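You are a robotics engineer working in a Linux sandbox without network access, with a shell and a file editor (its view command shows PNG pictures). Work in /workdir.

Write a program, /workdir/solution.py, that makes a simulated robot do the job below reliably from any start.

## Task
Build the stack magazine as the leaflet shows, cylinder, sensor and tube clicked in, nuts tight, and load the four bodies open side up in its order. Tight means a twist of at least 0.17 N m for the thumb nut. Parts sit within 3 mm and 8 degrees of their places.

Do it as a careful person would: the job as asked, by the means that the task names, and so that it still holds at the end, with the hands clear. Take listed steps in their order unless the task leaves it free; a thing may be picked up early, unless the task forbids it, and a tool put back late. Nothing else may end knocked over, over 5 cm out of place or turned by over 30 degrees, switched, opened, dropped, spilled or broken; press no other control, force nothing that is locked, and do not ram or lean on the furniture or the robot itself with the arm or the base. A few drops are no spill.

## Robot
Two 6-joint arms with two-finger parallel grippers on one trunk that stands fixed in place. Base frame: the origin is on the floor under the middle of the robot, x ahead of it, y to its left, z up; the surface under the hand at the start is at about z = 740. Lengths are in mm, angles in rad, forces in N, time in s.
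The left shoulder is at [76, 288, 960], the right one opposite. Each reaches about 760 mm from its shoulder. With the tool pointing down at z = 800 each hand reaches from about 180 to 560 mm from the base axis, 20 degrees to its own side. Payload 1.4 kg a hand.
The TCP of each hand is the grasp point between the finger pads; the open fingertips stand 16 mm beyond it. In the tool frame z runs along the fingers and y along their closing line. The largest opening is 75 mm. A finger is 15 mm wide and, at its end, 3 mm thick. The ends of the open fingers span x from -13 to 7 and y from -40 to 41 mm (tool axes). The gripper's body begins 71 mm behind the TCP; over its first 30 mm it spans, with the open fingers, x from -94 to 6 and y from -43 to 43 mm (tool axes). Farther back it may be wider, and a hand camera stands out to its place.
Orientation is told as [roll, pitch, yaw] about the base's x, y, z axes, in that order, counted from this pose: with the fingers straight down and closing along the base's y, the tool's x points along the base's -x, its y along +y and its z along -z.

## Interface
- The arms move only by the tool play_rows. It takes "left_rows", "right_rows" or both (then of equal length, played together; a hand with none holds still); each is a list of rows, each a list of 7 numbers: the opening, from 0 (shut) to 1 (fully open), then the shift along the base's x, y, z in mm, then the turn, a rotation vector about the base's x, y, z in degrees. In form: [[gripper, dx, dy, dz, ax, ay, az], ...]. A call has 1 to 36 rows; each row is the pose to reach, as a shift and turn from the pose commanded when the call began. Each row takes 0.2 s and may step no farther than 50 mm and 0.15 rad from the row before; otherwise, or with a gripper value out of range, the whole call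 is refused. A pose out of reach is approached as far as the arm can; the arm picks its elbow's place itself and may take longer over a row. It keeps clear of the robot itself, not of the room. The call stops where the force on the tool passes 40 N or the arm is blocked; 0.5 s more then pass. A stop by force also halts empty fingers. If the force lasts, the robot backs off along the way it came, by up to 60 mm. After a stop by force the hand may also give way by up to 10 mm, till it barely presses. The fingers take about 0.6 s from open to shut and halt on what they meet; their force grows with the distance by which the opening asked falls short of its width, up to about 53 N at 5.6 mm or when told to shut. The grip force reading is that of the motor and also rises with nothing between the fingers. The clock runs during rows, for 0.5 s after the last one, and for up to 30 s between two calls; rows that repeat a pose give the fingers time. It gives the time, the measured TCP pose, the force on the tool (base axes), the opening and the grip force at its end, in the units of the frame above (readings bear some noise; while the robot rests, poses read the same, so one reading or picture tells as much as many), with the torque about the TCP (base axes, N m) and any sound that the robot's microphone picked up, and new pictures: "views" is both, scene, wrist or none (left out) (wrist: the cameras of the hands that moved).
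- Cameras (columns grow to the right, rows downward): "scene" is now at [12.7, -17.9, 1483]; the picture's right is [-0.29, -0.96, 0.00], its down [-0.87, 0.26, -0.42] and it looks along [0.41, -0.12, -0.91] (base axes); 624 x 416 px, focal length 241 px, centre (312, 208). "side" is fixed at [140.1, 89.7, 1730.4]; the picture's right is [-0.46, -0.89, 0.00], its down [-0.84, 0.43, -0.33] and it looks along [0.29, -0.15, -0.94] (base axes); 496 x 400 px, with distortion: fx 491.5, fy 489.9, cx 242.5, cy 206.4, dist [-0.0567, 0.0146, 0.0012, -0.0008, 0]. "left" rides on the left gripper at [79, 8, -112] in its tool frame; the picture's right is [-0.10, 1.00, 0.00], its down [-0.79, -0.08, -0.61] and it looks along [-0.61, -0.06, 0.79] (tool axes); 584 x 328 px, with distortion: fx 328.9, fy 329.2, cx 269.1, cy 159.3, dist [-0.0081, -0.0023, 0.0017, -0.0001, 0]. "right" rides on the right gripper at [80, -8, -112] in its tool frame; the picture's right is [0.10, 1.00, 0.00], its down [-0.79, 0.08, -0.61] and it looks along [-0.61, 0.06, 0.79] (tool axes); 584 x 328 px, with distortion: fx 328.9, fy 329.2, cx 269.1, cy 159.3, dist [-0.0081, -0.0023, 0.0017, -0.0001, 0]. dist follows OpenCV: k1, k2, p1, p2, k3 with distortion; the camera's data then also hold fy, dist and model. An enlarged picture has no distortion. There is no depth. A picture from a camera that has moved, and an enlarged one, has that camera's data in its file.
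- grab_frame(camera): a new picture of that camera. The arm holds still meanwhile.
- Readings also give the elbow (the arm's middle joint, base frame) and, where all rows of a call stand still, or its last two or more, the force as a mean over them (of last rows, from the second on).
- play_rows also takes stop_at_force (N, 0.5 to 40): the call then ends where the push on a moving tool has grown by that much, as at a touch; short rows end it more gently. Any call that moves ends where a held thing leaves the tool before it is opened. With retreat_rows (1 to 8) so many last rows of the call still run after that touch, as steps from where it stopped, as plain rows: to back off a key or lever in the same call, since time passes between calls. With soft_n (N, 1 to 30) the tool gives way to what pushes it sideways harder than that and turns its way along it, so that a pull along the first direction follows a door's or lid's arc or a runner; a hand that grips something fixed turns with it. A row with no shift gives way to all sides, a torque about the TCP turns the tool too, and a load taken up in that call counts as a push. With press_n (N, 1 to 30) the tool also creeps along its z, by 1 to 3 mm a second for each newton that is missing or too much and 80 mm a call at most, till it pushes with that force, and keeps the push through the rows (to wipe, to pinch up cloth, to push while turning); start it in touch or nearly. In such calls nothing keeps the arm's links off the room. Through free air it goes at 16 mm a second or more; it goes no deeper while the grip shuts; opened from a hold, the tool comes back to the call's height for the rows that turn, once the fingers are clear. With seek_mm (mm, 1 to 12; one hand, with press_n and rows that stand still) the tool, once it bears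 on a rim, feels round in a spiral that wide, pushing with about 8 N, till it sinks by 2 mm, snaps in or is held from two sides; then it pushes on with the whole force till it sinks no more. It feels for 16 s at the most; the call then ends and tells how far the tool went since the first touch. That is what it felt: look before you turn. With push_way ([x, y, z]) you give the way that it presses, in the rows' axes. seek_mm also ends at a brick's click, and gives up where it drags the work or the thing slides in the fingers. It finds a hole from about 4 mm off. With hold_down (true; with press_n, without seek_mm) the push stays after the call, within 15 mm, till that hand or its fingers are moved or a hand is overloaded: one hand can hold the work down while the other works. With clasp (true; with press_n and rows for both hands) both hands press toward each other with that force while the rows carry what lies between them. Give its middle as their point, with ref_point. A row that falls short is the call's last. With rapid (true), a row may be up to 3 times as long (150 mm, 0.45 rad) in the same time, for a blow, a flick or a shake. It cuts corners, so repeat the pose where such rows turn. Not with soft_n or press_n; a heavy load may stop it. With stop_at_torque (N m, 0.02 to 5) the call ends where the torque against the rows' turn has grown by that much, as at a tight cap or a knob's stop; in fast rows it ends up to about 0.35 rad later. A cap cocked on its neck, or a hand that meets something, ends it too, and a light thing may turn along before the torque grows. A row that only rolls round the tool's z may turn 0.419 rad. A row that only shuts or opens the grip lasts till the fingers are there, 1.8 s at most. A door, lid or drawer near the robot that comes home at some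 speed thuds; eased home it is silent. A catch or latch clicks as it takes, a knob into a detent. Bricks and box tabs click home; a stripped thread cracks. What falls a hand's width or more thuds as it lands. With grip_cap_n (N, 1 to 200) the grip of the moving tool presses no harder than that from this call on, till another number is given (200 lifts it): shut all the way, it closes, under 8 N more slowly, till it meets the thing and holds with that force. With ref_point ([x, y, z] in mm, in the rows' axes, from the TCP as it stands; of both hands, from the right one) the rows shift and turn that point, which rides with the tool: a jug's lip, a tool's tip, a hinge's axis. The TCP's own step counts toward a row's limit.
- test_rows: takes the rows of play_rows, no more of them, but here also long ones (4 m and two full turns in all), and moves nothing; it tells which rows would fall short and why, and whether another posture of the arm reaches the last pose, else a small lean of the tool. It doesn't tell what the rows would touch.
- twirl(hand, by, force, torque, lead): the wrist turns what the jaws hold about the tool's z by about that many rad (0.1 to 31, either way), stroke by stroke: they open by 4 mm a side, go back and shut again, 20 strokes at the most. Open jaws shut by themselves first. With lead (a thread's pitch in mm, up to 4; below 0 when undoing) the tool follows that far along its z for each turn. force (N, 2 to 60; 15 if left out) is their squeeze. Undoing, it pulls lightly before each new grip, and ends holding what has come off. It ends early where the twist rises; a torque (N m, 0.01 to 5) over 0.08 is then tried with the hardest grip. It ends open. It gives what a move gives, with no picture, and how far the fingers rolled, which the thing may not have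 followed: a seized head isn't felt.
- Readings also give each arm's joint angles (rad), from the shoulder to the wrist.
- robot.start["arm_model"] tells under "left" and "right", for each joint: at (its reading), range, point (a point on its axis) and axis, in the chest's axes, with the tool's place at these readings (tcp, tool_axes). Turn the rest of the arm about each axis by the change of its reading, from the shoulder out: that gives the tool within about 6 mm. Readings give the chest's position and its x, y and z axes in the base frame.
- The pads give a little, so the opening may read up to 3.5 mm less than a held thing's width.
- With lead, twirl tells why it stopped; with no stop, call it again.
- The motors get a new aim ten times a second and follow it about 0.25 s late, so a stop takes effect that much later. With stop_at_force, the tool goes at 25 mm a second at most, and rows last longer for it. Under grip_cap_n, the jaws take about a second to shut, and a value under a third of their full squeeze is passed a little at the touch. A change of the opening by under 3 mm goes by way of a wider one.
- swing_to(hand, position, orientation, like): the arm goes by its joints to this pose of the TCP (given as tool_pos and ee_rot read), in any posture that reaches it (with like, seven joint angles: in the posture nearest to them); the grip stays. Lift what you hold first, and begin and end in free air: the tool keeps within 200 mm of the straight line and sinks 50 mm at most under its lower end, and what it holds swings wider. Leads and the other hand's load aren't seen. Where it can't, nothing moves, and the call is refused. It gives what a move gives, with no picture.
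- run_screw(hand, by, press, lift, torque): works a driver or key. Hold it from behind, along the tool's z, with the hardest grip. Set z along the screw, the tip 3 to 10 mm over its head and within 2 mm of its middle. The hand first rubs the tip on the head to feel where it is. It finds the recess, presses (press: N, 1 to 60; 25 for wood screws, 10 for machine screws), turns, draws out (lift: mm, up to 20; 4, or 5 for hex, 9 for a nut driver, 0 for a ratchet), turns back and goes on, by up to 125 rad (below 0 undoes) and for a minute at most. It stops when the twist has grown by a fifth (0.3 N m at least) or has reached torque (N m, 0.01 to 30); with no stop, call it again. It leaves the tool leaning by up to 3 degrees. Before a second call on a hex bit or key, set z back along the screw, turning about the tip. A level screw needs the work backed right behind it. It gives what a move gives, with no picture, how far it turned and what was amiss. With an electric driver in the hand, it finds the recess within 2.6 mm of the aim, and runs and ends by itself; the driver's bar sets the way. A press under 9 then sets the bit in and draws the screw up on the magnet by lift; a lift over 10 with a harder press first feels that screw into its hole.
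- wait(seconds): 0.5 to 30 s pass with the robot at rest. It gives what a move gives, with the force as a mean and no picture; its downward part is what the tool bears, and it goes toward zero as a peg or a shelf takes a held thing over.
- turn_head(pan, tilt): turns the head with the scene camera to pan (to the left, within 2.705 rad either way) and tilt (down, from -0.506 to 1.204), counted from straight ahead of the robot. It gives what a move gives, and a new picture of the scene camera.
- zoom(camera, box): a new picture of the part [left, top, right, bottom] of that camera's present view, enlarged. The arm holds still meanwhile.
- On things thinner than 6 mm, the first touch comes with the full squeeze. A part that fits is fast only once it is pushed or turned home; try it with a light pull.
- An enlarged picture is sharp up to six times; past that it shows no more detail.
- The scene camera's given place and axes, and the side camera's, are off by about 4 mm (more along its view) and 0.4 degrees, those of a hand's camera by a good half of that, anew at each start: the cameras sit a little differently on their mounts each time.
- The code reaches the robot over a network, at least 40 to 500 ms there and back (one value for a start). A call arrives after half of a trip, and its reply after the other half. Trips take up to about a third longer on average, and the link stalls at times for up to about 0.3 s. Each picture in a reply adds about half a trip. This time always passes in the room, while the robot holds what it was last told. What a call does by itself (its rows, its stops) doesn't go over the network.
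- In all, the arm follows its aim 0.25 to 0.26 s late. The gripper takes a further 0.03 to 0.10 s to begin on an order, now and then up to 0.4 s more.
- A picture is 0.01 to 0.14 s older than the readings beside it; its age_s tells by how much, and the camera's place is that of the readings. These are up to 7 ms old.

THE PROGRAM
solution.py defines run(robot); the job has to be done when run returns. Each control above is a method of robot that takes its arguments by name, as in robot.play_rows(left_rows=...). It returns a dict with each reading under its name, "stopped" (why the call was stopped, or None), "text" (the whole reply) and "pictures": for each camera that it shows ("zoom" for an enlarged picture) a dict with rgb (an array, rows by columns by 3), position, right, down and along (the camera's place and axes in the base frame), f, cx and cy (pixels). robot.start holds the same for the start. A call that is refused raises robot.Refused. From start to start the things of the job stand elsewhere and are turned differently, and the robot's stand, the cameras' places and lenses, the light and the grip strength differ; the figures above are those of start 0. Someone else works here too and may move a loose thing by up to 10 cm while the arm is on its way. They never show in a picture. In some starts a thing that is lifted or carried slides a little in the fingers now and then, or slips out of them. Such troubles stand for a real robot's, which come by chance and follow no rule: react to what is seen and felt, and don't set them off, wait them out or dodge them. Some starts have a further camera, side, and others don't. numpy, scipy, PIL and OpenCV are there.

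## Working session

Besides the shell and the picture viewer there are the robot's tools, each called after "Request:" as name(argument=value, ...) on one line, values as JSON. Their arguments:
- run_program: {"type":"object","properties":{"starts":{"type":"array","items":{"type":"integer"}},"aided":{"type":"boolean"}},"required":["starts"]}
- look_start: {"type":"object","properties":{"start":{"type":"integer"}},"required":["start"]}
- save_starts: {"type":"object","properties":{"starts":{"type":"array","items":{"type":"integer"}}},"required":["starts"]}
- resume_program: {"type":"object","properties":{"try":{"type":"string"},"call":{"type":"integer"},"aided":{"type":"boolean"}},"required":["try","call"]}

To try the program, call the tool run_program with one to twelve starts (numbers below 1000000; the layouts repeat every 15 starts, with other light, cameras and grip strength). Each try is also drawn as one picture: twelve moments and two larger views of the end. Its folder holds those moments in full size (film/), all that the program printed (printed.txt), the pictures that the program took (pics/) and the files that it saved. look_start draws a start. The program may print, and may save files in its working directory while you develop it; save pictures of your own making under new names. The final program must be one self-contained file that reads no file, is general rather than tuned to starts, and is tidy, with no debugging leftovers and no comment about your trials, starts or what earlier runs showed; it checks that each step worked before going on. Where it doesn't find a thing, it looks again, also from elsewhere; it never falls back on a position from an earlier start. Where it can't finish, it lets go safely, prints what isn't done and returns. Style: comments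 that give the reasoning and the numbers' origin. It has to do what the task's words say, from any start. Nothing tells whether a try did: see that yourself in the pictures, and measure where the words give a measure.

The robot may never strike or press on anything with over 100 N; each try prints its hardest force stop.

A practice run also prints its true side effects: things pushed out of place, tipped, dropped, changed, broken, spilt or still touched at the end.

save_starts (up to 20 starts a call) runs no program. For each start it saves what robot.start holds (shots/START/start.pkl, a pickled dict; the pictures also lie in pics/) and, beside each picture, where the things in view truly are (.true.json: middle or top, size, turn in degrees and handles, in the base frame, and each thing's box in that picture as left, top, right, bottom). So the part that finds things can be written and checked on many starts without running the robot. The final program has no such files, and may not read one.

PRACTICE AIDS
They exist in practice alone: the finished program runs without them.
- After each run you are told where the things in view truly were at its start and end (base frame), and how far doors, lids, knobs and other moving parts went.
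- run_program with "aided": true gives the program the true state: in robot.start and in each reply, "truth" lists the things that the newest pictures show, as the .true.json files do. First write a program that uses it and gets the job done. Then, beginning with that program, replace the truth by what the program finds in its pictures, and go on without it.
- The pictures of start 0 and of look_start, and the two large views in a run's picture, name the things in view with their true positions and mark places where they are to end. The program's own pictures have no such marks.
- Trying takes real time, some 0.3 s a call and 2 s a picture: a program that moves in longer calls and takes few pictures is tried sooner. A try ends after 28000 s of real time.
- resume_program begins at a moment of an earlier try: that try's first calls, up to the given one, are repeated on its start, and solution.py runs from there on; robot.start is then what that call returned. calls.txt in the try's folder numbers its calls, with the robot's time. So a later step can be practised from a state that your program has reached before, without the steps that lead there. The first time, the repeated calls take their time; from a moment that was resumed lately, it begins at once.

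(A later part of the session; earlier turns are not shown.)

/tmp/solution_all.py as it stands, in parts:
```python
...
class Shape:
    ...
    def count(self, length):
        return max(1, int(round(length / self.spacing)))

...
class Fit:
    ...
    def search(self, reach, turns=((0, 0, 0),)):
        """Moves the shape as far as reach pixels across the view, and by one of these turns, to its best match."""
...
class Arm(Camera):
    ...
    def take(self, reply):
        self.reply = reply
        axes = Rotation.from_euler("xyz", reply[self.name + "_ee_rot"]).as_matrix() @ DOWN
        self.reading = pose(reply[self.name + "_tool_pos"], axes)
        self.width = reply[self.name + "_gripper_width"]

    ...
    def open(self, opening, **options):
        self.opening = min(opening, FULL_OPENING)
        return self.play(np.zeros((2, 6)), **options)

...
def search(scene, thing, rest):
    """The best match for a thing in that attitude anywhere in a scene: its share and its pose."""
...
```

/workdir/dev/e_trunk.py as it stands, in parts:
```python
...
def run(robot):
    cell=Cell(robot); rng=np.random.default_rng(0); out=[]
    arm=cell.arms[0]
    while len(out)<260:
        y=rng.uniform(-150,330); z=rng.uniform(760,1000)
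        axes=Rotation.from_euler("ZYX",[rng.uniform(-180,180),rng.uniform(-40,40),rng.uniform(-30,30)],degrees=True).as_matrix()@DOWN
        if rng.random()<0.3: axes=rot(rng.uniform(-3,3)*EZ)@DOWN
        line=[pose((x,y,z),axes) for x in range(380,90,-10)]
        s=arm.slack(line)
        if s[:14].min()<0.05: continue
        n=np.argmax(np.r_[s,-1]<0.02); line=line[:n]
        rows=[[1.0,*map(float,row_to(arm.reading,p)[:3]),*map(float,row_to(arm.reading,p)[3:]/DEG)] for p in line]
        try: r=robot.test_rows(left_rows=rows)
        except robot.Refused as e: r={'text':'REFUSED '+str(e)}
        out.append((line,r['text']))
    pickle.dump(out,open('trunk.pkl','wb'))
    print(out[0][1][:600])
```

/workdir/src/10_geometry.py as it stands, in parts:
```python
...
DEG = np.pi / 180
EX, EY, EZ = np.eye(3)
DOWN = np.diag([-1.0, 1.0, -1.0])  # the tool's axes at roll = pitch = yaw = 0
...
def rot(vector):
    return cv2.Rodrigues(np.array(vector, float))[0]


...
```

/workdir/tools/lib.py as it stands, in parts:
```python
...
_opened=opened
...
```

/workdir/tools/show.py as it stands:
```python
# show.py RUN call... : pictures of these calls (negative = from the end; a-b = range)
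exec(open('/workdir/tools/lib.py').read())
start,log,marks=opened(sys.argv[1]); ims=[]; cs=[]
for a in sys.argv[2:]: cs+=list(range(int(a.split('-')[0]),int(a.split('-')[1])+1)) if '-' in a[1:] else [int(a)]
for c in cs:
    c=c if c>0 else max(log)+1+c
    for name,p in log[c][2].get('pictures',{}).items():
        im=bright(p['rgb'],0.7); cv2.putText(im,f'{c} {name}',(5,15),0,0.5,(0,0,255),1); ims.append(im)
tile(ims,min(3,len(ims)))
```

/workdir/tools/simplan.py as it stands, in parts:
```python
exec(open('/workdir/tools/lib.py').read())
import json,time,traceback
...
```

```bash
cd /workdir; for r in 052_start83 052_start87; do grep -B6 -A32 "===== cylinder" runs/$r/trace.txt | grep -v eased | sed 's/ *\[ */ [/g; s/  */ /g' | awk '/window/{exit}{print}' | cut -c1-130; done; sed -n 1,68p src/30_parts.py; python3 tools/show.py 054_start94 88 93 95 103 105 108 221 224 228
```

```text
 [56 231s] held pusher d0 sup 0.92 [0.1 0.1 -0.2] [-0.2 0.9 0. ] w 31.8
 [59 244s] lined in 3 [0.1 0.2 0.7] [-0.1 0.1 0.2]
 [61 250s] at [0.6 0.1 0.1] [0.1 0.1 0.1] F [-0.4, -0.7, 7.9]
 [64 256s] pushed to [4.3 0.1 12.1] [0.1 0.5 0.1] [0.3, -0.1, 4.1]
 [66 259s] seated [0.1 0.7 0.5] [0.2 -0.2 0.2] 0.99 
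 [66 259s] ===== cylinder:l lean 15/15 w22 cost 1.3 from [404. 188.] to [468. -71.] -52
 [72 280s] took cylinder in 6 w 21.5 gf 54.2
 [74 285s] held cylinder d0 sup 0.90 [-0.5 -0. -0.3] [-0. -0.1 0.1] w 21.5
 [79 307s] lined in 5 [0.8 0. 1.4] [0.1 -0.2 -0.1]
 [81 312s] at [1.2 0.1 0.5] [0.2 -0.3 -0.1] F [-3.3, 0.8, 6.7]
 [82 316s] at [1.2 0.1 0.5] [0.2 -0.3 -0.1] F [1.3, -2.6, 12.3]
 [83 319s] at [1.2 0.1 0.5] [0.1 -0.4 -0.1] F [0.1, -0.1, 20.9]
 [84 323s] fit left base sup 0.90 innov [-3.5 -1.1 -6.5] [-0.1 0.5 0.1]
 [84 323s] at [1.3 0.1 0.3] [0.1 -0.3 -0.2] F [-3.8, 3.1, 29.4]
 [86 327s] at [1.2 0.2 1.9] [0.1 -0.3 -0.1] F [-4.5, 3.6, -0.3]
 [88 330s] held cylinder d0 sup 0.92 [-0.5 -0. -0.3] [0. -0.1 0.1] w 21.5
 [90 339s] lined in 2 [-0.3 0.6 -1.4] [0.1 0.2 -0.1]
 [92 344s] at [1.2 0.3 0.3] [0. 0.1 -0.1] F [2.8, -2.8, 7.7]
 [93 348s] at [1.2 0.3 0.3] [0.1 0. -0.1] F [-3.3, 2.3, 11.8]
 [94 352s] at [1.2 0.3 0.4] [0.1 -0.1 -0.1] F [0.2, 0.0, 20.4]
 [95 355s] fit left base sup 0.89 innov [-3.2 0.2 -6.8] [-0.1 0.5 0.1]
 [95 355s] at [1.2 0.3 0.3] [0. -0.1 -0.1] F [-4.6, 3.6, 29.0]
 [97 360s] at [1.2 0.3 1.3] [-0. -0.2 -0.1] F [-4.6, 1.8, -0.3]
 [99 362s] held cylinder d0 sup 0.93 [-0.6 -0.1 -0.2] [0. -0.1 0.1] w 21.5
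 [103 380s] lined in 4 [0.8 -0.4 -1.2] [0.2 -0. -0. ]
 [105 385s] at [0.8 -0.4 0.4] [0.2 -0. 0. ] F [1.8, -2.0, 9.0]
 [106 389s] at [0.8 -0.4 0.3] [0.2 0. 0. ] F [1.5, -1.3, 13.1]
 [107 393s] at [0.8 -0.4 0.4] [0.2 -0.2 0. ] F [-0.4, -0.5, 20.0]
 [108 396s] fit left base sup 0.88 innov [-2.7 -0.9 -6.2] [-0.1 0.5 0. ]
 [108 396s] at [0.8 -0.4 0.2] [0.1 0. 0. ] F [-3.3, 3.6, 28.2]
 [110 400s] at [1.2 -0.3 1.1] [0.1 -0.1 0. ] F [0.0, -1.0, -0.3]
 [112 403s] held cylinder d0 sup 0.92 [-0.6 -0.1 -0.2] [0. -0. 0.1] w 21.5
 [114 412s] lined in 2 [-0.3 0.3 -0.4] [-0. 0.1 0.1]
 [116 418s] at [0.7 0.4 0.4] [0. -0.1 0.1] F [2.3, -2.2, 8.2]
 [117 421s] at [0.7 0.4 0.4] [-0. -0.1 0.1] F [-0.1, 0.4, 12.4]
 [84 334s] seated [0.2 -0.1 0.6] [0.8 -0.7 0.2] 0.99 
 [84 334s] -- stop cylinder:l lean 5/5 w22 cost 5.0 from [510. 330.] to [484. 270.] 80
 [90 365s] took cylinder in 6 w 21.0 gf 57.6
 [92 371s] held cylinder d0 sup 0.68 [0. 0. 0.1] [0. 0.3 0. ] w 21.0
 [95 378s] fit left cylinder sup 0.57 innov [0.4 -0.7 -0.1] [-0. 0. 1.9]
 [95 378s] put [485.3 270. 740. ] yaw 81.6 tilt 0.0 
 [95 378s] ===== cylinder:l lean 15/15 w22 cost 1.4 from [485. 270.] to [476. -67.] -46
 [99 390s] took cylinder in 4 w 21.0 gf 57.8
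 [101 396s] held cylinder d0 sup 0.90 [-0.8 -0. -0.4] [0. 0.5 -0. ] w 21.0
 [102 402s] lined in 1 [0.1 0.4 0.5] [0.1 0.1 0. ]
 [104 408s] at [0.4 -0.1 0.8] [0. -0.2 -0.1] F [1.8, -2.0, 7.9]
 [105 412s] at [0.5 -0.1 0.8] [-0.1 -0.3 -0. ] F [-1.9, 2.8, 12.1]
 [106 416s] at [0.5 -0.1 0.8] [-0.1 -0.5 -0. ] F [-0.8, 0.1, 21.2]
 [107 420s] fit left base sup 0.78 innov [-3.3 0.4 -6.5] [-0. 0.7 0. ]
 [107 420s] at [0.5 -0.1 0.7] [-0.2 -0.4 -0. ] F [-4.6, 4.4, 29.2]
 [109 425s] at [0.7 -0. 1.1] [-0.2 -0.3 -0.1] F [-0.4, 0.5, 0.3]
 [111 428s] held cylinder d0 sup 0.91 [-1. -0.1 -0.3] [0.1 0.5 -0.1] w 21.0
 [114 443s] lined in 3 [0.7 0.4 1.4] [0.1 -0. -0. ]
 [116 449s] at [1. 0.3 0.8] [0.1 -0.3 -0.1] F [3.0, -3.2, 6.9]
 [117 452s] at [1. 0.3 0.7] [0.1 -0.2 -0.1] F [0.3, -0.8, 12.5]
 [118 456s] at [1.1 0.3 0.7] [0. -0.3 -0. ] F [-3.3, 3.5, 19.4]
 [119 460s] fit left base sup 0.77 innov [-2.5 -0.7 -6.4] [0. 0.5 -0.1]
 [119 460s] at [1.1 0.3 0.6] [-0. -0.3 -0. ] F [-3.8, 3.9, 28.8]
 [121 465s] at [0.8 0.4 0.8] [-0.1 -0.1 -0. ] F [2.5, -1.8, -1.2]
 [123 470s] seated [-0.5 0.3 1. ] [-0. 0.1 -0.1] 0.69 


# ---------------------------------------------------------------------------
# The parts, measured by fitting these shapes to close pictures from many sides. Each has its
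# origin under its middle. Rounded edges make boxes look 0.3 to 0.4 mm smaller all round.
# ---------------------------------------------------------------------------

STUDS = ((-45.0, 58.0), (-45.0, -58.0))
STUD_TOP = 63.0


def add_pocket(shape, x, y, floor, top):
    """Four 4 mm walls with a lead-in chamfer round the given inner span."""
    for axis, span, ends in ((0, x, y), (1, (y[0] - 4, y[1] + 4), x)):
        for end, way in zip(ends, (-1, 1)):
            shape.prism([(end, floor), (end + 4 * way, floor), (end + 4 * way, top),
                         (end + 1.2 * way, top), (end, top - 1.75)], *span, "black", axis)


def base_shape():
    """+x points to the cylinder's end, +y to the sensor's side."""
    s = Shape(3.0)
    s.box((-121.4, 121.4), (-69.3, 69.3), (1.0, 8.2), "metal")
    s.box((-120, 117.3), (-29, 29), (8.2, 12.7), "metal")
    for way in (-1, 1):
        y = sorted((21.3 * way, 28.7 * way))
        s.box((-73.7, 35.0), y, (12.7, 37.4), "black")
        s.box((-119.85, -73.7), y, (12.7, 19.35), "black")
    for x, y in STUDS:
        s.rod((x, y, 8.2), 29.6, 7.9, "metal")
        s.rod((x, y, 37.8), 24.2, 2.97, "metal")
    s.box((-120, -113.3), (-20.7, 20.7), (12.7, 23.6), "black")
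    s.box((31.6, 35.2), (-21.3, 21.3), (12.7, 23.6), "black")
    s.box((36, 116.7), (-15.45, 15.45), (12.7, 18.45), "metal")
    add_pocket(s, (39.5, 112.3), (-11.4, 11.4), 18.45, 24.75)
    add_pocket(s, (-110.6, -85.6), (37.5, 54.45), 8.2, 15.65)
    s.box((25, 95.1), (-55.1, -41), (8.2, 8.25), "label")
    return s


def pusher_shape():
    s = Shape(1.5)
    s.box((-26.7, 5.9), (-19.75, 19.75), (0.3, 21.6), "white")
    s.box((5.9, 26.8), (-19.8, 19.8), (0.3, 12.8), "white")
    s.bore((18, 0, 4), 8.8, 4.72, "hole")
    return s


def cylinder_shape():
    """The rod points along -x; the pin under its brass end enters the pusher's hole."""
    s = Shape(1.5)
    for x in ((-24.1, -10.7), (33.7, 47.1)):
        s.box(x, (-10.75, 10.75), (0.4, 21.5), "metal")
    for x in (-17.5, 40.5):
        s.rod((x, 0, 21.5), 8.9, 4.5, "metal")
        s.rod((x, 0, 30.4), 1.4, 4.55, "blue")
        s.bore((x, 0, 30.4), 1.4, 3.35, "hole")
    s.rod((-10.7, 0, 11), 44.4, 9.0, "metal", EX)
    s.rod((-37.7, 0, 11), 13.6, 3.0, "metal", EX)
    s.box((-47.3, -37.7), (-4.7, 4.7), (8.4, 14.8), "brass")
    s.rod((-42.5, 0, 2.2), 6.2, 3.35, "metal")
    return s


def sensor_shape():
    """The red window is on the -y face."""
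    s = Shape(1.2)
    s.box((-11.7, 11.7), (-7.7, 7.7), (0.4, 33.6), "yellow")
```

View /tmp/a.png

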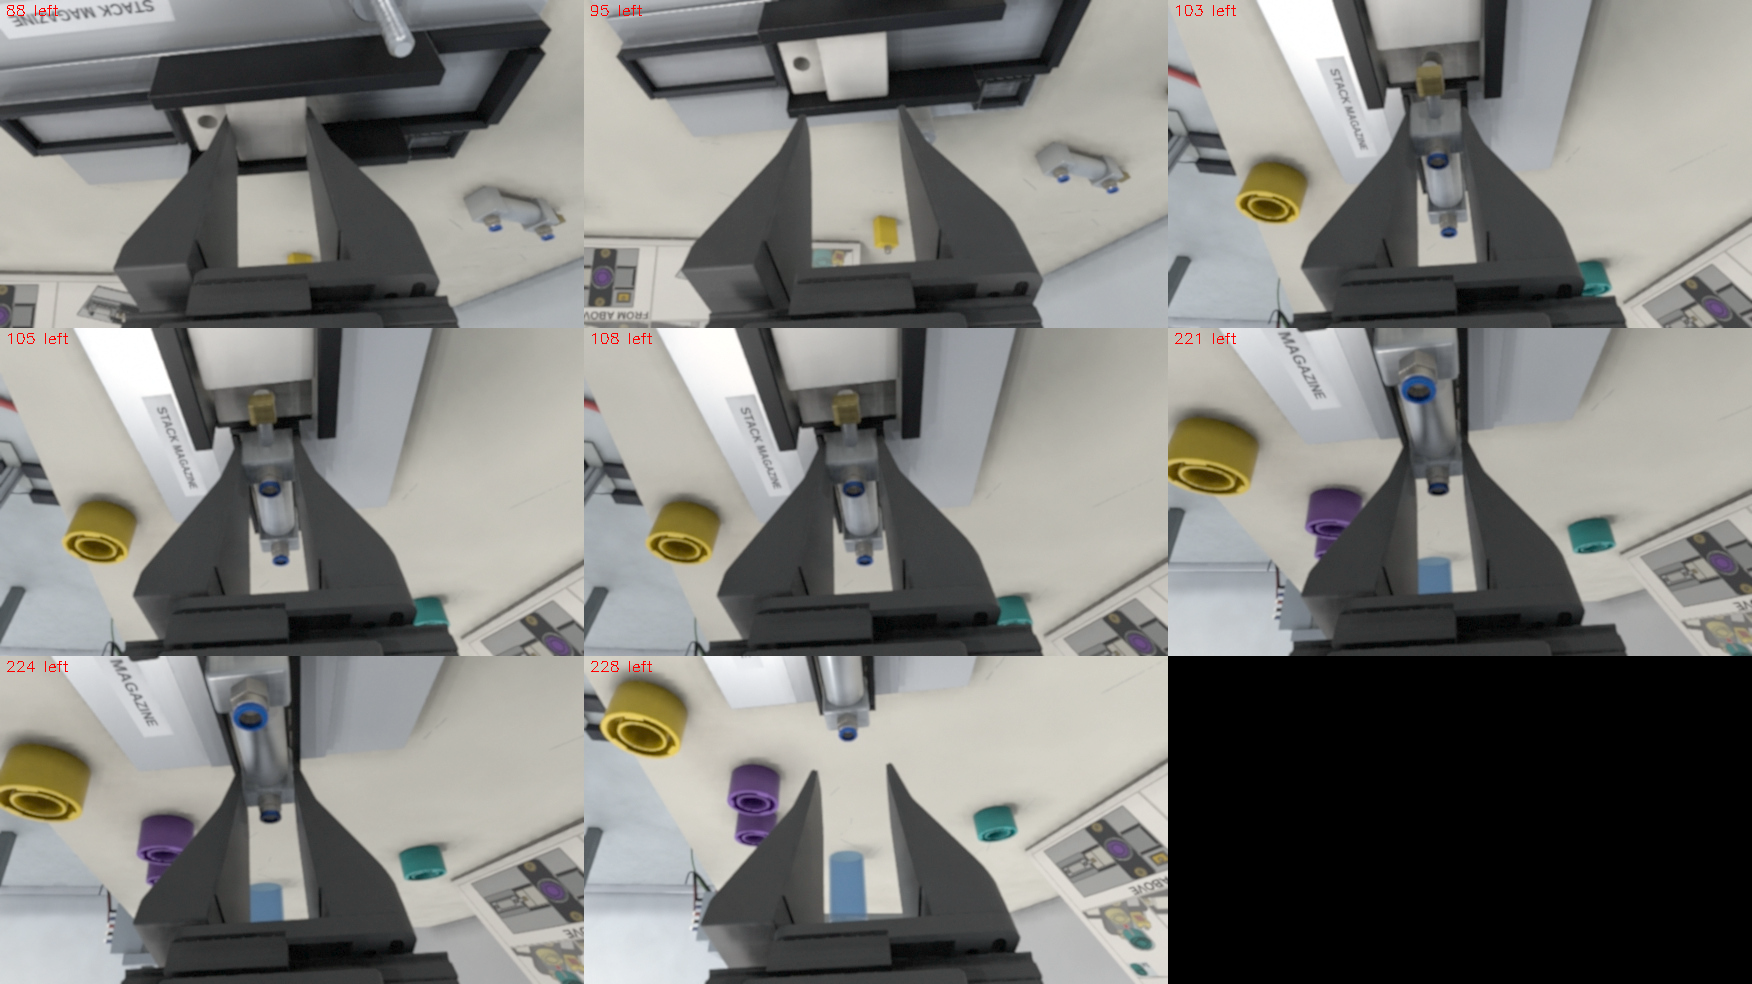

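```bash
cd /workdir; export OMP_NUM_THREADS=1; cat > /tmp/cy.py <<'E'
exec(open('/workdir/tools/lib.py').read())
import re
for d in sorted(glob.glob('/workdir/runs/03[29]_start*')+glob.glob('/workdir/runs/045_start*')+glob.glob('/workdir/runs/05[24]_start*')):
    if not os.path.exists(d+'/trace.txt'): continue
    t=open(d+'/trace.txt').read()
    if '===== cylinder' not in t: continue
    seg=t[t.index('===== cylinder'):]; seg=seg[:seg.index('window')] if 'window' in seg else seg
    start,log,marks=_opened(d.split('/')[-1])
    c=int(re.findall(r'\[(\d+) \d+s\] +lined',seg)[0]); k,r=log[c][1:]; h='left' if 'left_rows' in k else 'right'
    plan=re.search(r'===== cylinder:(.*)',seg).group(1); yaw=float(plan.split()[-1])
    R=rot(-yaw*DEG*EZ)@Rotation.from_euler('xyz',r[h+'_ee_rot']).as_matrix()@DOWN
    g=np.array(re.findall(r'to \[ *(-?\d+)\.? +(-?\d+)',plan)[0],float)
    off=(rot(-yaw*DEG*EZ)@np.r_[np.array(r[h+'_tool_pos'][:2])-g,0])[0]
    print(d[-11:],h[0],'snap' if 'snap' in seg else 'NONE','ats',seg.count(' at ['),'tz',R[:,2].round(2),'tx',R[0,0].round(1),'hold',round(off),re.sub(' +',' ',re.findall(r'held cylinder d. sup (.*)',seg)[0]),'|',re.sub(' +',' ',(re.findall(r'seated (.*)',seg)+[''])[0])[:95])
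E
python3 /tmp/cy.py
```

```text
032_start45 r snap ats 0 tz [ 0.03  0.07 -1.  ] tx 1.0 hold 33 0.91 [ 0.1 -0. 0.2] [-0.1 -0.3 -0.6] w 21.2 | [0.7 0.1 1. ] [-0.3 0. -0.1] 0.65 TRUE [462.0, -35.0] z[758.0, 790.0] yaw -53.0 tilt 0
032_start46 l snap ats 0 tz [-0.03 -0.04 -1.  ] tx -1.0 hold 39 0.74 [0.4 0.1 0. ] [0. 0.4 0.5] w 21.0 | [0.3 0.2 0.2] [-0.8 -0.5 0.1] 0.56 TRUE [416.0, 152.0] z[758.0, 790.0] yaw 74.0 tilt 0
032_start47 l snap ats 0 tz [ 0.02  0.04 -1.  ] tx -1.0 hold 44 0.74 [-0.1 -0.1 -0. ] [-0. 0.5 -0.3] w 21.1 | [-0.1 -0. -0.1] [-0.1 -0.1 0.3] 0.67 TRUE [464.0, 8.0] z[758.0, 790.0] yaw 80.0 tilt 0
032_start48 l snap ats 1 tz [ 0.38 -0.03 -0.93] tx -0.9 hold -12 0.84 [-0.2 -0.1 0.2] [0.1 0.2 0.5] w 21.3 | [-0.1 0. -0.2] [ 0.2 -0.1 -0.2] 0.78 TRUE [485.0, -34.0] z[758.0, 790.0] yaw -47.0 tilt 0
032_start49 l NONE ats 5 tz [ 0.11 -0.02 -0.99] tx -1.0 hold -16 0.88 [-0.6 0. -0.1] [ 0. 0.3 -0.6] w 21.4 | [-0.2 0.4 1.6] [-0.1 0.7 -0.1] 0.85 TRUE [460.0, -38.0] z[759.0, 791.0] yaw -64.0 tilt 0
032_start51 r snap ats 3 tz [ 0.17 -0.06 -0.98] tx -1.0 hold -13 0.93 [ 0.1 0. -0.3] [-0. 0. 0.2] w 21.1 | [-0.5 -0.1 -0.4] [0. 0.4 0. ] 0.69 TRUE [523.0, -98.0] z[758.0, 790.0] yaw -11.0 tilt 0
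032_start52 l snap ats 0 tz [ 0.13 -0.04 -0.99] tx -1.0 hold -10 0.94 [-0.1 -0.1 0.1] [ 0.1 -0.2 0.5] w 21.3 | [-0.1 0. -0.2] [-0.2 0.5 -0.1] 0.82 TRUE [429.0, -50.0] z[758.0, 790.0] yaw -49.0 tilt 0
032_start53 l snap ats 0 tz [ 0.35 -0.02 -0.94] tx -0.9 hold -19 0.92 [-0.6 0. -0.1] [0.1 0.2 0.5] w 21.4 | [-0.1 0.1 0.6] [-0.2 0.8 0.2] 0.89 TRUE [463.0, -106.0] z[758.0, 790.0] yaw -39.0 tilt 0
032_start55 r snap ats 0 tz [ 0.16  0.07 -0.98] tx -1.0 hold 31 0.87 [ 0.1 -0. -0.2] [ 0. -0.1 0.1] w 21.0 | [ 0.1 -0.1 -0.2] [0.1 0. 0. ] 0.72 TRUE [464.0, -23.0] z[758.0, 790.0] yaw -49.0 tilt 0
032_start56 l snap ats 12 tz [ 0.31  0.05 -0.95] tx -1.0 hold -28 0.93 [-0.5 -0.1 -0.3] [ 0. -0. 0.1] w 21.2 | [ 0.7 -0.3 -0.3] [-1.2 0.3 0. ] 0.67 TRUE [483.0, 176.0] z[758.0, 790.0] yaw 44.0 tilt 0
032_start57 l snap ats 0 tz [ 0.45  0.01 -0.89] tx -0.9 hold 42 0.83 [ 0.1 -0. 0.2] [-0.1 0.3 -0.2] w 21.0 | [-0.3 0.1 0.3] [-0.1 0.3 0.2] 0.84 TRUE [473.0, -61.0] z[758.0, 790.0] yaw -42.0 tilt 0
039_start58 l snap ats 0 tz [ 0.01 -0.   -1.  ] tx -1.0 hold 39 0.79 [-0.1 -0.1 -0.3] [-0. 0.7 -0.2] w 21.2 | [-0.1 -0. -0.1] [ 0. -0. 0.2] 0.72 TRUE [413.0, 82.0] z[758.0, 790.0] yaw 80.0 tilt 0
039_start59 l snap ats 0 tz [ 0.03  0.01 -1.  ] tx -1.0 hold 40 0.84 [ 0.5 0.1 -0.1] [-0.1 -1.2 0. ] w 21.2 | [-0.2 0.1 -0. ] [0.1 0. 0.2] 0.77 TRUE [419.0, 95.0] z[758.0, 790.0] yaw 64.0 tilt 0
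039_start60 r snap ats 0 tz [ 0.    0.08 -1.  ] tx 1.0 hold 36 0.93 [-0.3 0. -0.1] [-0. 0.6 -0.5] w 21.0 | [0.9 0.1 0.6] [-0.4 0.2 -0.1] 0.62 TRUE [450.0, -54.0] z[758.0, 790.0] yaw -62.0 tilt 0
039_start61 l snap ats 0 tz [ 0.08 -0.05 -1.  ] tx -1.0 hold 36 0.78 [0.1 0. 0.2] [-0.1 1. -0.3] w 21.1 | [-0.5 -0. -0.1] [-0.1 -0.2 0. ] 0.65 TRUE [447.0, 135.0] z[758.0, 790.0] yaw 56.0 tilt 0
039_start62 l snap ats 0 tz [ 0.02  0.03 -1.  ] tx -1.0 hold 37 0.72 [ 0.1 -0. 0.1] [-0.1 0.6 -0.1] w 21.0 | [-0.1 -0. -0. ] [ 0.1 -0.1 0.1] 0.63 TRUE [463.0, 6.0] z[758.0, 790.0] yaw 80.0 tilt 0
039_start63 l snap ats 0 tz [ 0.37 -0.04 -0.93] tx -0.9 hold -18 0.91 [-0.4 -0. -0. ] [0. 0.1 0.3] w 21.2 | [-0.6 -0. 0.1] [-0.1 0.6 0.1] 0.84 TRUE [491.0, -34.0] z[758.0, 790.0] yaw -34.0 tilt 0
039_start64 l snap ats 0 tz [ 0.21 -0.02 -0.98] tx -1.0 hold 35 0.88 [ 0.3 0.1 -0. ] [-0.1 0.4 -0.1] w 21.1 | [0.2 0.2 0.5] [-0.2 0.3 -0.1] 0.86 TRUE [446.0, 17.0] z[758.0, 790.0] yaw -88.0 tilt 0
039_start65 r snap ats 0 tz [ 0.03  0.01 -1.  ] tx 1.0 hold 42 0.92 [-0.2 -0. -0.1] [-0.1 -0. -0.4] w 21.1 | [0.7 0.1 0.7] [-0.1 -0.2 0.2] 0.69 TRUE [487.0, -61.0] z[758.0, 790.0] yaw -55.0 tilt 0
039_start67 l snap ats 0 tz [ 0.21 -0.03 -0.98] tx -1.0 hold -15 0.92 [ 0.1 -0.1 -0. ] [ 0. -0. 0.4] w 21.0 | [-0.4 0.1 0.2] [0.1 0.4 0. ] 0.81 TRUE [437.0, -48.0] z[758.0, 790.0] yaw -54.0 tilt 0
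039_start68 l snap ats 0 tz [ 0.31 -0.03 -0.95] tx -0.9 hold -18 0.64 [ 1.7 -0.1 1.8] [-0. 2. -0.2] w 21.3 | [-0.8 0.1 0.2] [-0.2 0.6 -0.3] 0.86 TRUE [476.0, -54.0] z[758.0, 790.0] yaw -54.0 tilt 0
039_start69 l snap ats 3 tz [ 0.39  0.02 -0.92] tx -0.9 hold -19 0.72 [1.5 0. 0.9] [ 0.1 -0. 0.2] w 21.2 | [-1. 0.2 0.7] [0.1 0.3 0.2] 0.80 TRUE [533.0, -39.0] z[758.0, 790.0] yaw -11.0 tilt 0
045_start70 r snap ats 0 tz [ 0.18  0.07 -0.98] tx -1.0 hold 31 0.84 [ 0.2 0.1 -0.3] [0.2 0. 0.4] w 20.9 | [-0.1 -0. 0.2] [-0.1 0.3 0.3] 0.83 TRUE [466.0, -22.0] z[758.0, 790.0] yaw -50.0 tilt 0
045_start71 l snap ats 0 tz [ 0.31  0.05 -0.95] tx -1.0 hold -19 0.96 [-1.4 0. -0.7] [-0.2 -0.2 -0.4] w 21.2 | [-0.7 0.1 0.5] [-0. 0.4 0. ] 0.90 TRUE [483.0, 175.0] z[758.0, 790.0] yaw 45.0 tilt 0
045_start72 r snap ats 0 tz [ 0.05 -0.02 -1.  ] tx 1.0 hold 42 0.86 [-0.3 0.2 -0.8] [ 0. 0.2 -0.2] w 21.0 | [0.5 0. 0.1] [0. 0.1 0.2] 0.64 TRUE [475.0, -66.0] z[758.0, 790.0] yaw -44.0 tilt 0
045_start73 l snap ats 0 tz [ 0.03 -0.   -1.  ] tx -1.0 hold 36 0.77 [ 0.4 -0.1 -0. ] [-0.1 1.1 -0.3] w 21.1 | [-0.1 0. -0.2] [ 0. -0.1 0.2] 0.55 TRUE [463.0, 76.0] z[758.0, 790.0] yaw 55.0 tilt 0
045_start74 l snap ats 0 tz [ 0.04  0.01 -1.  ] tx -1.0 hold 37 0.85 [0.3 0.1 0.1] [-0.1 0. 0.4] w 21.3 | [-0.1 0.1 -0.1] [-0. 0.1 -0.2] 0.73 TRUE [415.0, 92.0] z[758.0, 790.0] yaw 68.0 tilt 0
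045_start75 r snap ats 0 tz [ 0.02  0.08 -1.  ] tx 1.0 hold 33 0.89 [ 0. -0.1 0.2] [ 0.1 -0.4 0.5] w 21.2 | [0.9 0.1 0.2] [-0.4 -0. -0.2] 0.67 TRUE [448.0, -55.0] z[758.0, 790.0] yaw -63.0 tilt 0
045_start76 l snap ats 0 tz [ 0.08 -0.04 -1.  ] tx -1.0 hold 37 0.78 [0.2 0. 0.3] [-0.1 0.5 0.3] w 20.9 | [-0.1 0. 0. ] [-0.1 0. -0. ] 0.72 TRUE [451.0, 136.0] z[758.0, 790.0] yaw 57.0 tilt 0
045_start77 l snap ats 0 tz [-0.    0.04 -1.  ] tx -1.0 hold 38 0.80 [-0.1 0.1 -0.1] [-0.1 -0.3 -0. ] w 21.2 | [ 0.1 -0.1 0.1] [-0. -0. 0.2] 0.71 TRUE [463.0, 6.0] z[758.0, 790.0] yaw 80.0 tilt 0
045_start78 l snap ats 0 tz [ 0.46 -0.02 -0.89] tx -0.9 hold -23 0.89 [-0.3 -0. 0.1] [0.2 0.2 0.4] w 21.1 | [-1. 0.2 0.4] [ 0.1 0.6 -0.2] 0.84 TRUE [485.0, -33.0] z[758.0, 790.0] yaw -46.0 tilt 0
045_start79 l snap ats 0 tz [ 0.1  -0.02 -0.99] tx -1.0 hold -26 0.90 [-0.4 0. 0.2] [-0.1 -0.3 0.1] w 21.1 | [-0. 0.3 0.1] [ 0.2 0.3 -0.4] 0.76 TRUE [467.0, 5.0] z[758.0, 790.0] yaw -73.0 tilt 0
045_start80 l snap ats 0 tz [ 0.28 -0.02 -0.96] tx -1.0 hold 46 0.85 [ 1.4 -0. 0.5] [-0.1 -1.9 0.1] w 21.2 | [-0.3 0.2 0. ] [ 0. 0.3 -0.3] 0.83 TRUE [434.0, -18.0] z[758.0, 790.0] yaw -51.0 tilt 0
045_start81 l NONE ats 5 tz [ 0.25  0.03 -0.97] tx -1.0 hold 41 0.85 [-0.1 -0. -0.1] [-0. 0.6 -0.3] w 21.0 | [0.4 0.3 0.6] [-0. 0.1 0.1] 0.85 TRUE [450.0, -2.0] z[759.0, 791.0] yaw -78.0 tilt 0
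052_start82 l snap ats 0 tz [ 0.2  -0.04 -0.98] tx -1.0 hold -18 0.93 [-0.2 -0.1 0.2] [ 0.1 -0.1 -0. ] w 21.1 | [-0.6 0.1 0.4] [-0.2 0.5 -0.3] 0.81 
052_start83 l NONE ats 20 tz [ 0.27 -0.03 -0.96] tx -1.0 hold -16 0.90 [-0.5 -0. -0.3] [-0. -0.1 0.1] w 21.5 | [-0.4 0.4 1.1] [-0.2 0.4 0. ] 0.81 
052_start85 r snap ats 0 tz [ 0.08  0.07 -0.99] tx 1.0 hold 31 0.84 [0.1 0.1 0.1] [-0.1 -0.3 -0.2] w 21.3 | [0.7 0. 0.6] [ 0.1 -0.1 0.4] 0.69 
052_start86 l snap ats 0 tz [ 0.3   0.04 -0.95] tx -1.0 hold -21 0.96 [-0. -0.1 -0.3] [-0.1 0.2 -0.3] w 21.2 | [-0.1 -0. 0.4] [-0. 0.6 0.2] 0.84 
052_start87 l NONE ats 10 tz [ 0.27  0.02 -0.96] tx -1.0 hold -17 0.90 [-0.8 -0. -0.4] [ 0. 0.5 -0. ] w 21.0 | [-0.5 0.3 1. ] [-0. 0.1 -0.1] 0.69 
052_start88 l snap ats 0 tz [ 0.03  0.   -1.  ] tx -1.0 hold 40 0.81 [ 0.3 -0.2 -0.2] [ 0.1 0.6 -0.4] w 21.5 | [-0. 0.1 -0.4] [-0.1 0.1 0. ] 0.63 
052_start89 l snap ats 0 tz [ 0.05  0.01 -1.  ] tx -1.0 hold 41 0.81 [ 0. 0.1 -0.1] [-0.1 0.2 0.1] w 21.1 | [-0.3 0. -0.1] [-0.1 0. 0. ] 0.77 
052_start90 r snap ats 0 tz [ 0.03  0.08 -1.  ] tx -1.0 hold 30 0.75 [ 0.9 -0. 0.8] [ 0. -0.7 -0. ] w 21.3 | [-0.3 -0.1 0. ] [-0.2 -0.1 -0. ] 0.74 
052_start91 l snap ats 0 tz [ 0.08 -0.05 -1.  ] tx -1.0 hold 38 0.77 [ 0.3 -0.1 0.2] [-0. 0.7 -0.2] w 21.1 | [-0.1 -0. -0.4] [ 0.1 -0.1 0.1] 0.66 
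052_start92 l snap ats 0 tz [ 0.02  0.03 -1.  ] tx -1.0 hold 42 0.84 [ 0.1 -0.1 0.2] [-0.1 0.7 -0.2] w 21.0 | [-0.1 0. 0. ] [ 0.1 -0.1 -0. ] 0.73 
052_start93 l snap ats 0 tz [ 0.46 -0.04 -0.89] tx -0.9 hold -20 0.93 [-0. -0. 0.] [-0.1 0.2 -0.3] w 20.9 | [-1. 0.1 0.3] [-0.1 0.6 0. ] 0.85 
54_start100 r snap ats 0 tz [ 0.17  0.07 -0.98] tx -1.0 hold 30 0.87 [ 0.2 -0. 0.1] [-0.1 0.3 -0.4] w 21.0 | [-0.1 -0. 0.1] [-0.1 0.2 0.2] 0.86 
54_start101 l snap ats 0 tz [ 0.32  0.04 -0.95] tx -0.9 hold -22 0.94 [-0.1 0. -0.2] [0. 0.3 0.2] w 21.1 | [-0.7 0.1 0.5] [ 0.1 0.5 -0.1] 0.83 
54_start103 l snap ats 0 tz [ 0.02  0.   -1.  ] tx -1.0 hold 36 0.80 [ 0.1 -0.1 -0.4] [ 0. 0.6 -0.4] w 21.2 | [-0.1 -0.1 -0.2] [-0. 0. 0.] 0.72 
54_start104 l snap ats 0 tz [ 0.04  0.01 -1.  ] tx -1.0 hold 41 0.82 [-0.8 -0. -0.7] [-0.2 0. 0.1] w 21.3 | [-0.1 0.1 -0.2] [ 0. 0.1 -0.2] 0.75 
054_start84 l snap ats 0 tz [ 0.4  -0.05 -0.91] tx -0.9 hold -31 0.94 [ 1.1 -0.1 0.8] [-0.1 0.2 -0.3] w 20.9 | [-0.8 0.1 0.3] [-0.1 0.5 -0.2] 0.84 
054_start94 l NONE ats 45 tz [ 0.2  -0.02 -0.98] tx -1.0 hold -25 0.83 [-1. -0. -0.8] [-0.1 0.1 -0.2] w 21.5 | [0.5 0.4 0.6] [0.1 0.1 0.2] 0.79 
054_start95 l snap ats 0 tz [ 0.48 -0.02 -0.88] tx -0.9 hold 42 0.85 [ 0.1 0. -0.2] [-0. 0.1 0.1] w 21.1 | [-0.3 0.2 0. ] [0.3 0.1 0. ] 0.87 
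054_start96 l snap ats 0 tz [ 0.1   0.02 -1.  ] tx -1.0 hold -15 0.68 [1.2 0.1 1.3] [-0. 2.5 0.1] w 21.3 | [-0.3 0.1 -0.2] [-0.1 0.2 -0.2] 0.73 
054_start97 l snap ats 0 tz [ 0.21 -0.04 -0.98] tx -1.0 hold -14 0.91 [-0.2 -0. 0.3] [-0.1 -0.3 -0.1] w 21.2 | [-0.5 -0. 0.3] [-0.1 0.4 -0.1] 0.76 
054_start98 l snap ats 0 tz [ 0.35 -0.03 -0.94] tx -0.9 hold -19 0.91 [-0.6 0. -0. ] [-0. -0. 0.5] w 21.3 | [-0.7 0. 0.5] [-0.3 0.8 0. ] 0.82 
054_start99 l snap ats 2 tz [ 0.39  0.02 -0.92] tx -0.9 hold -21 0.66 [-0.1 -0.1 -0.2] [ 0. -0.1 -0.1] w 20.9 | [-0.4 -0. 0.3] [0.2 0.4 0.3] 0.81 
```

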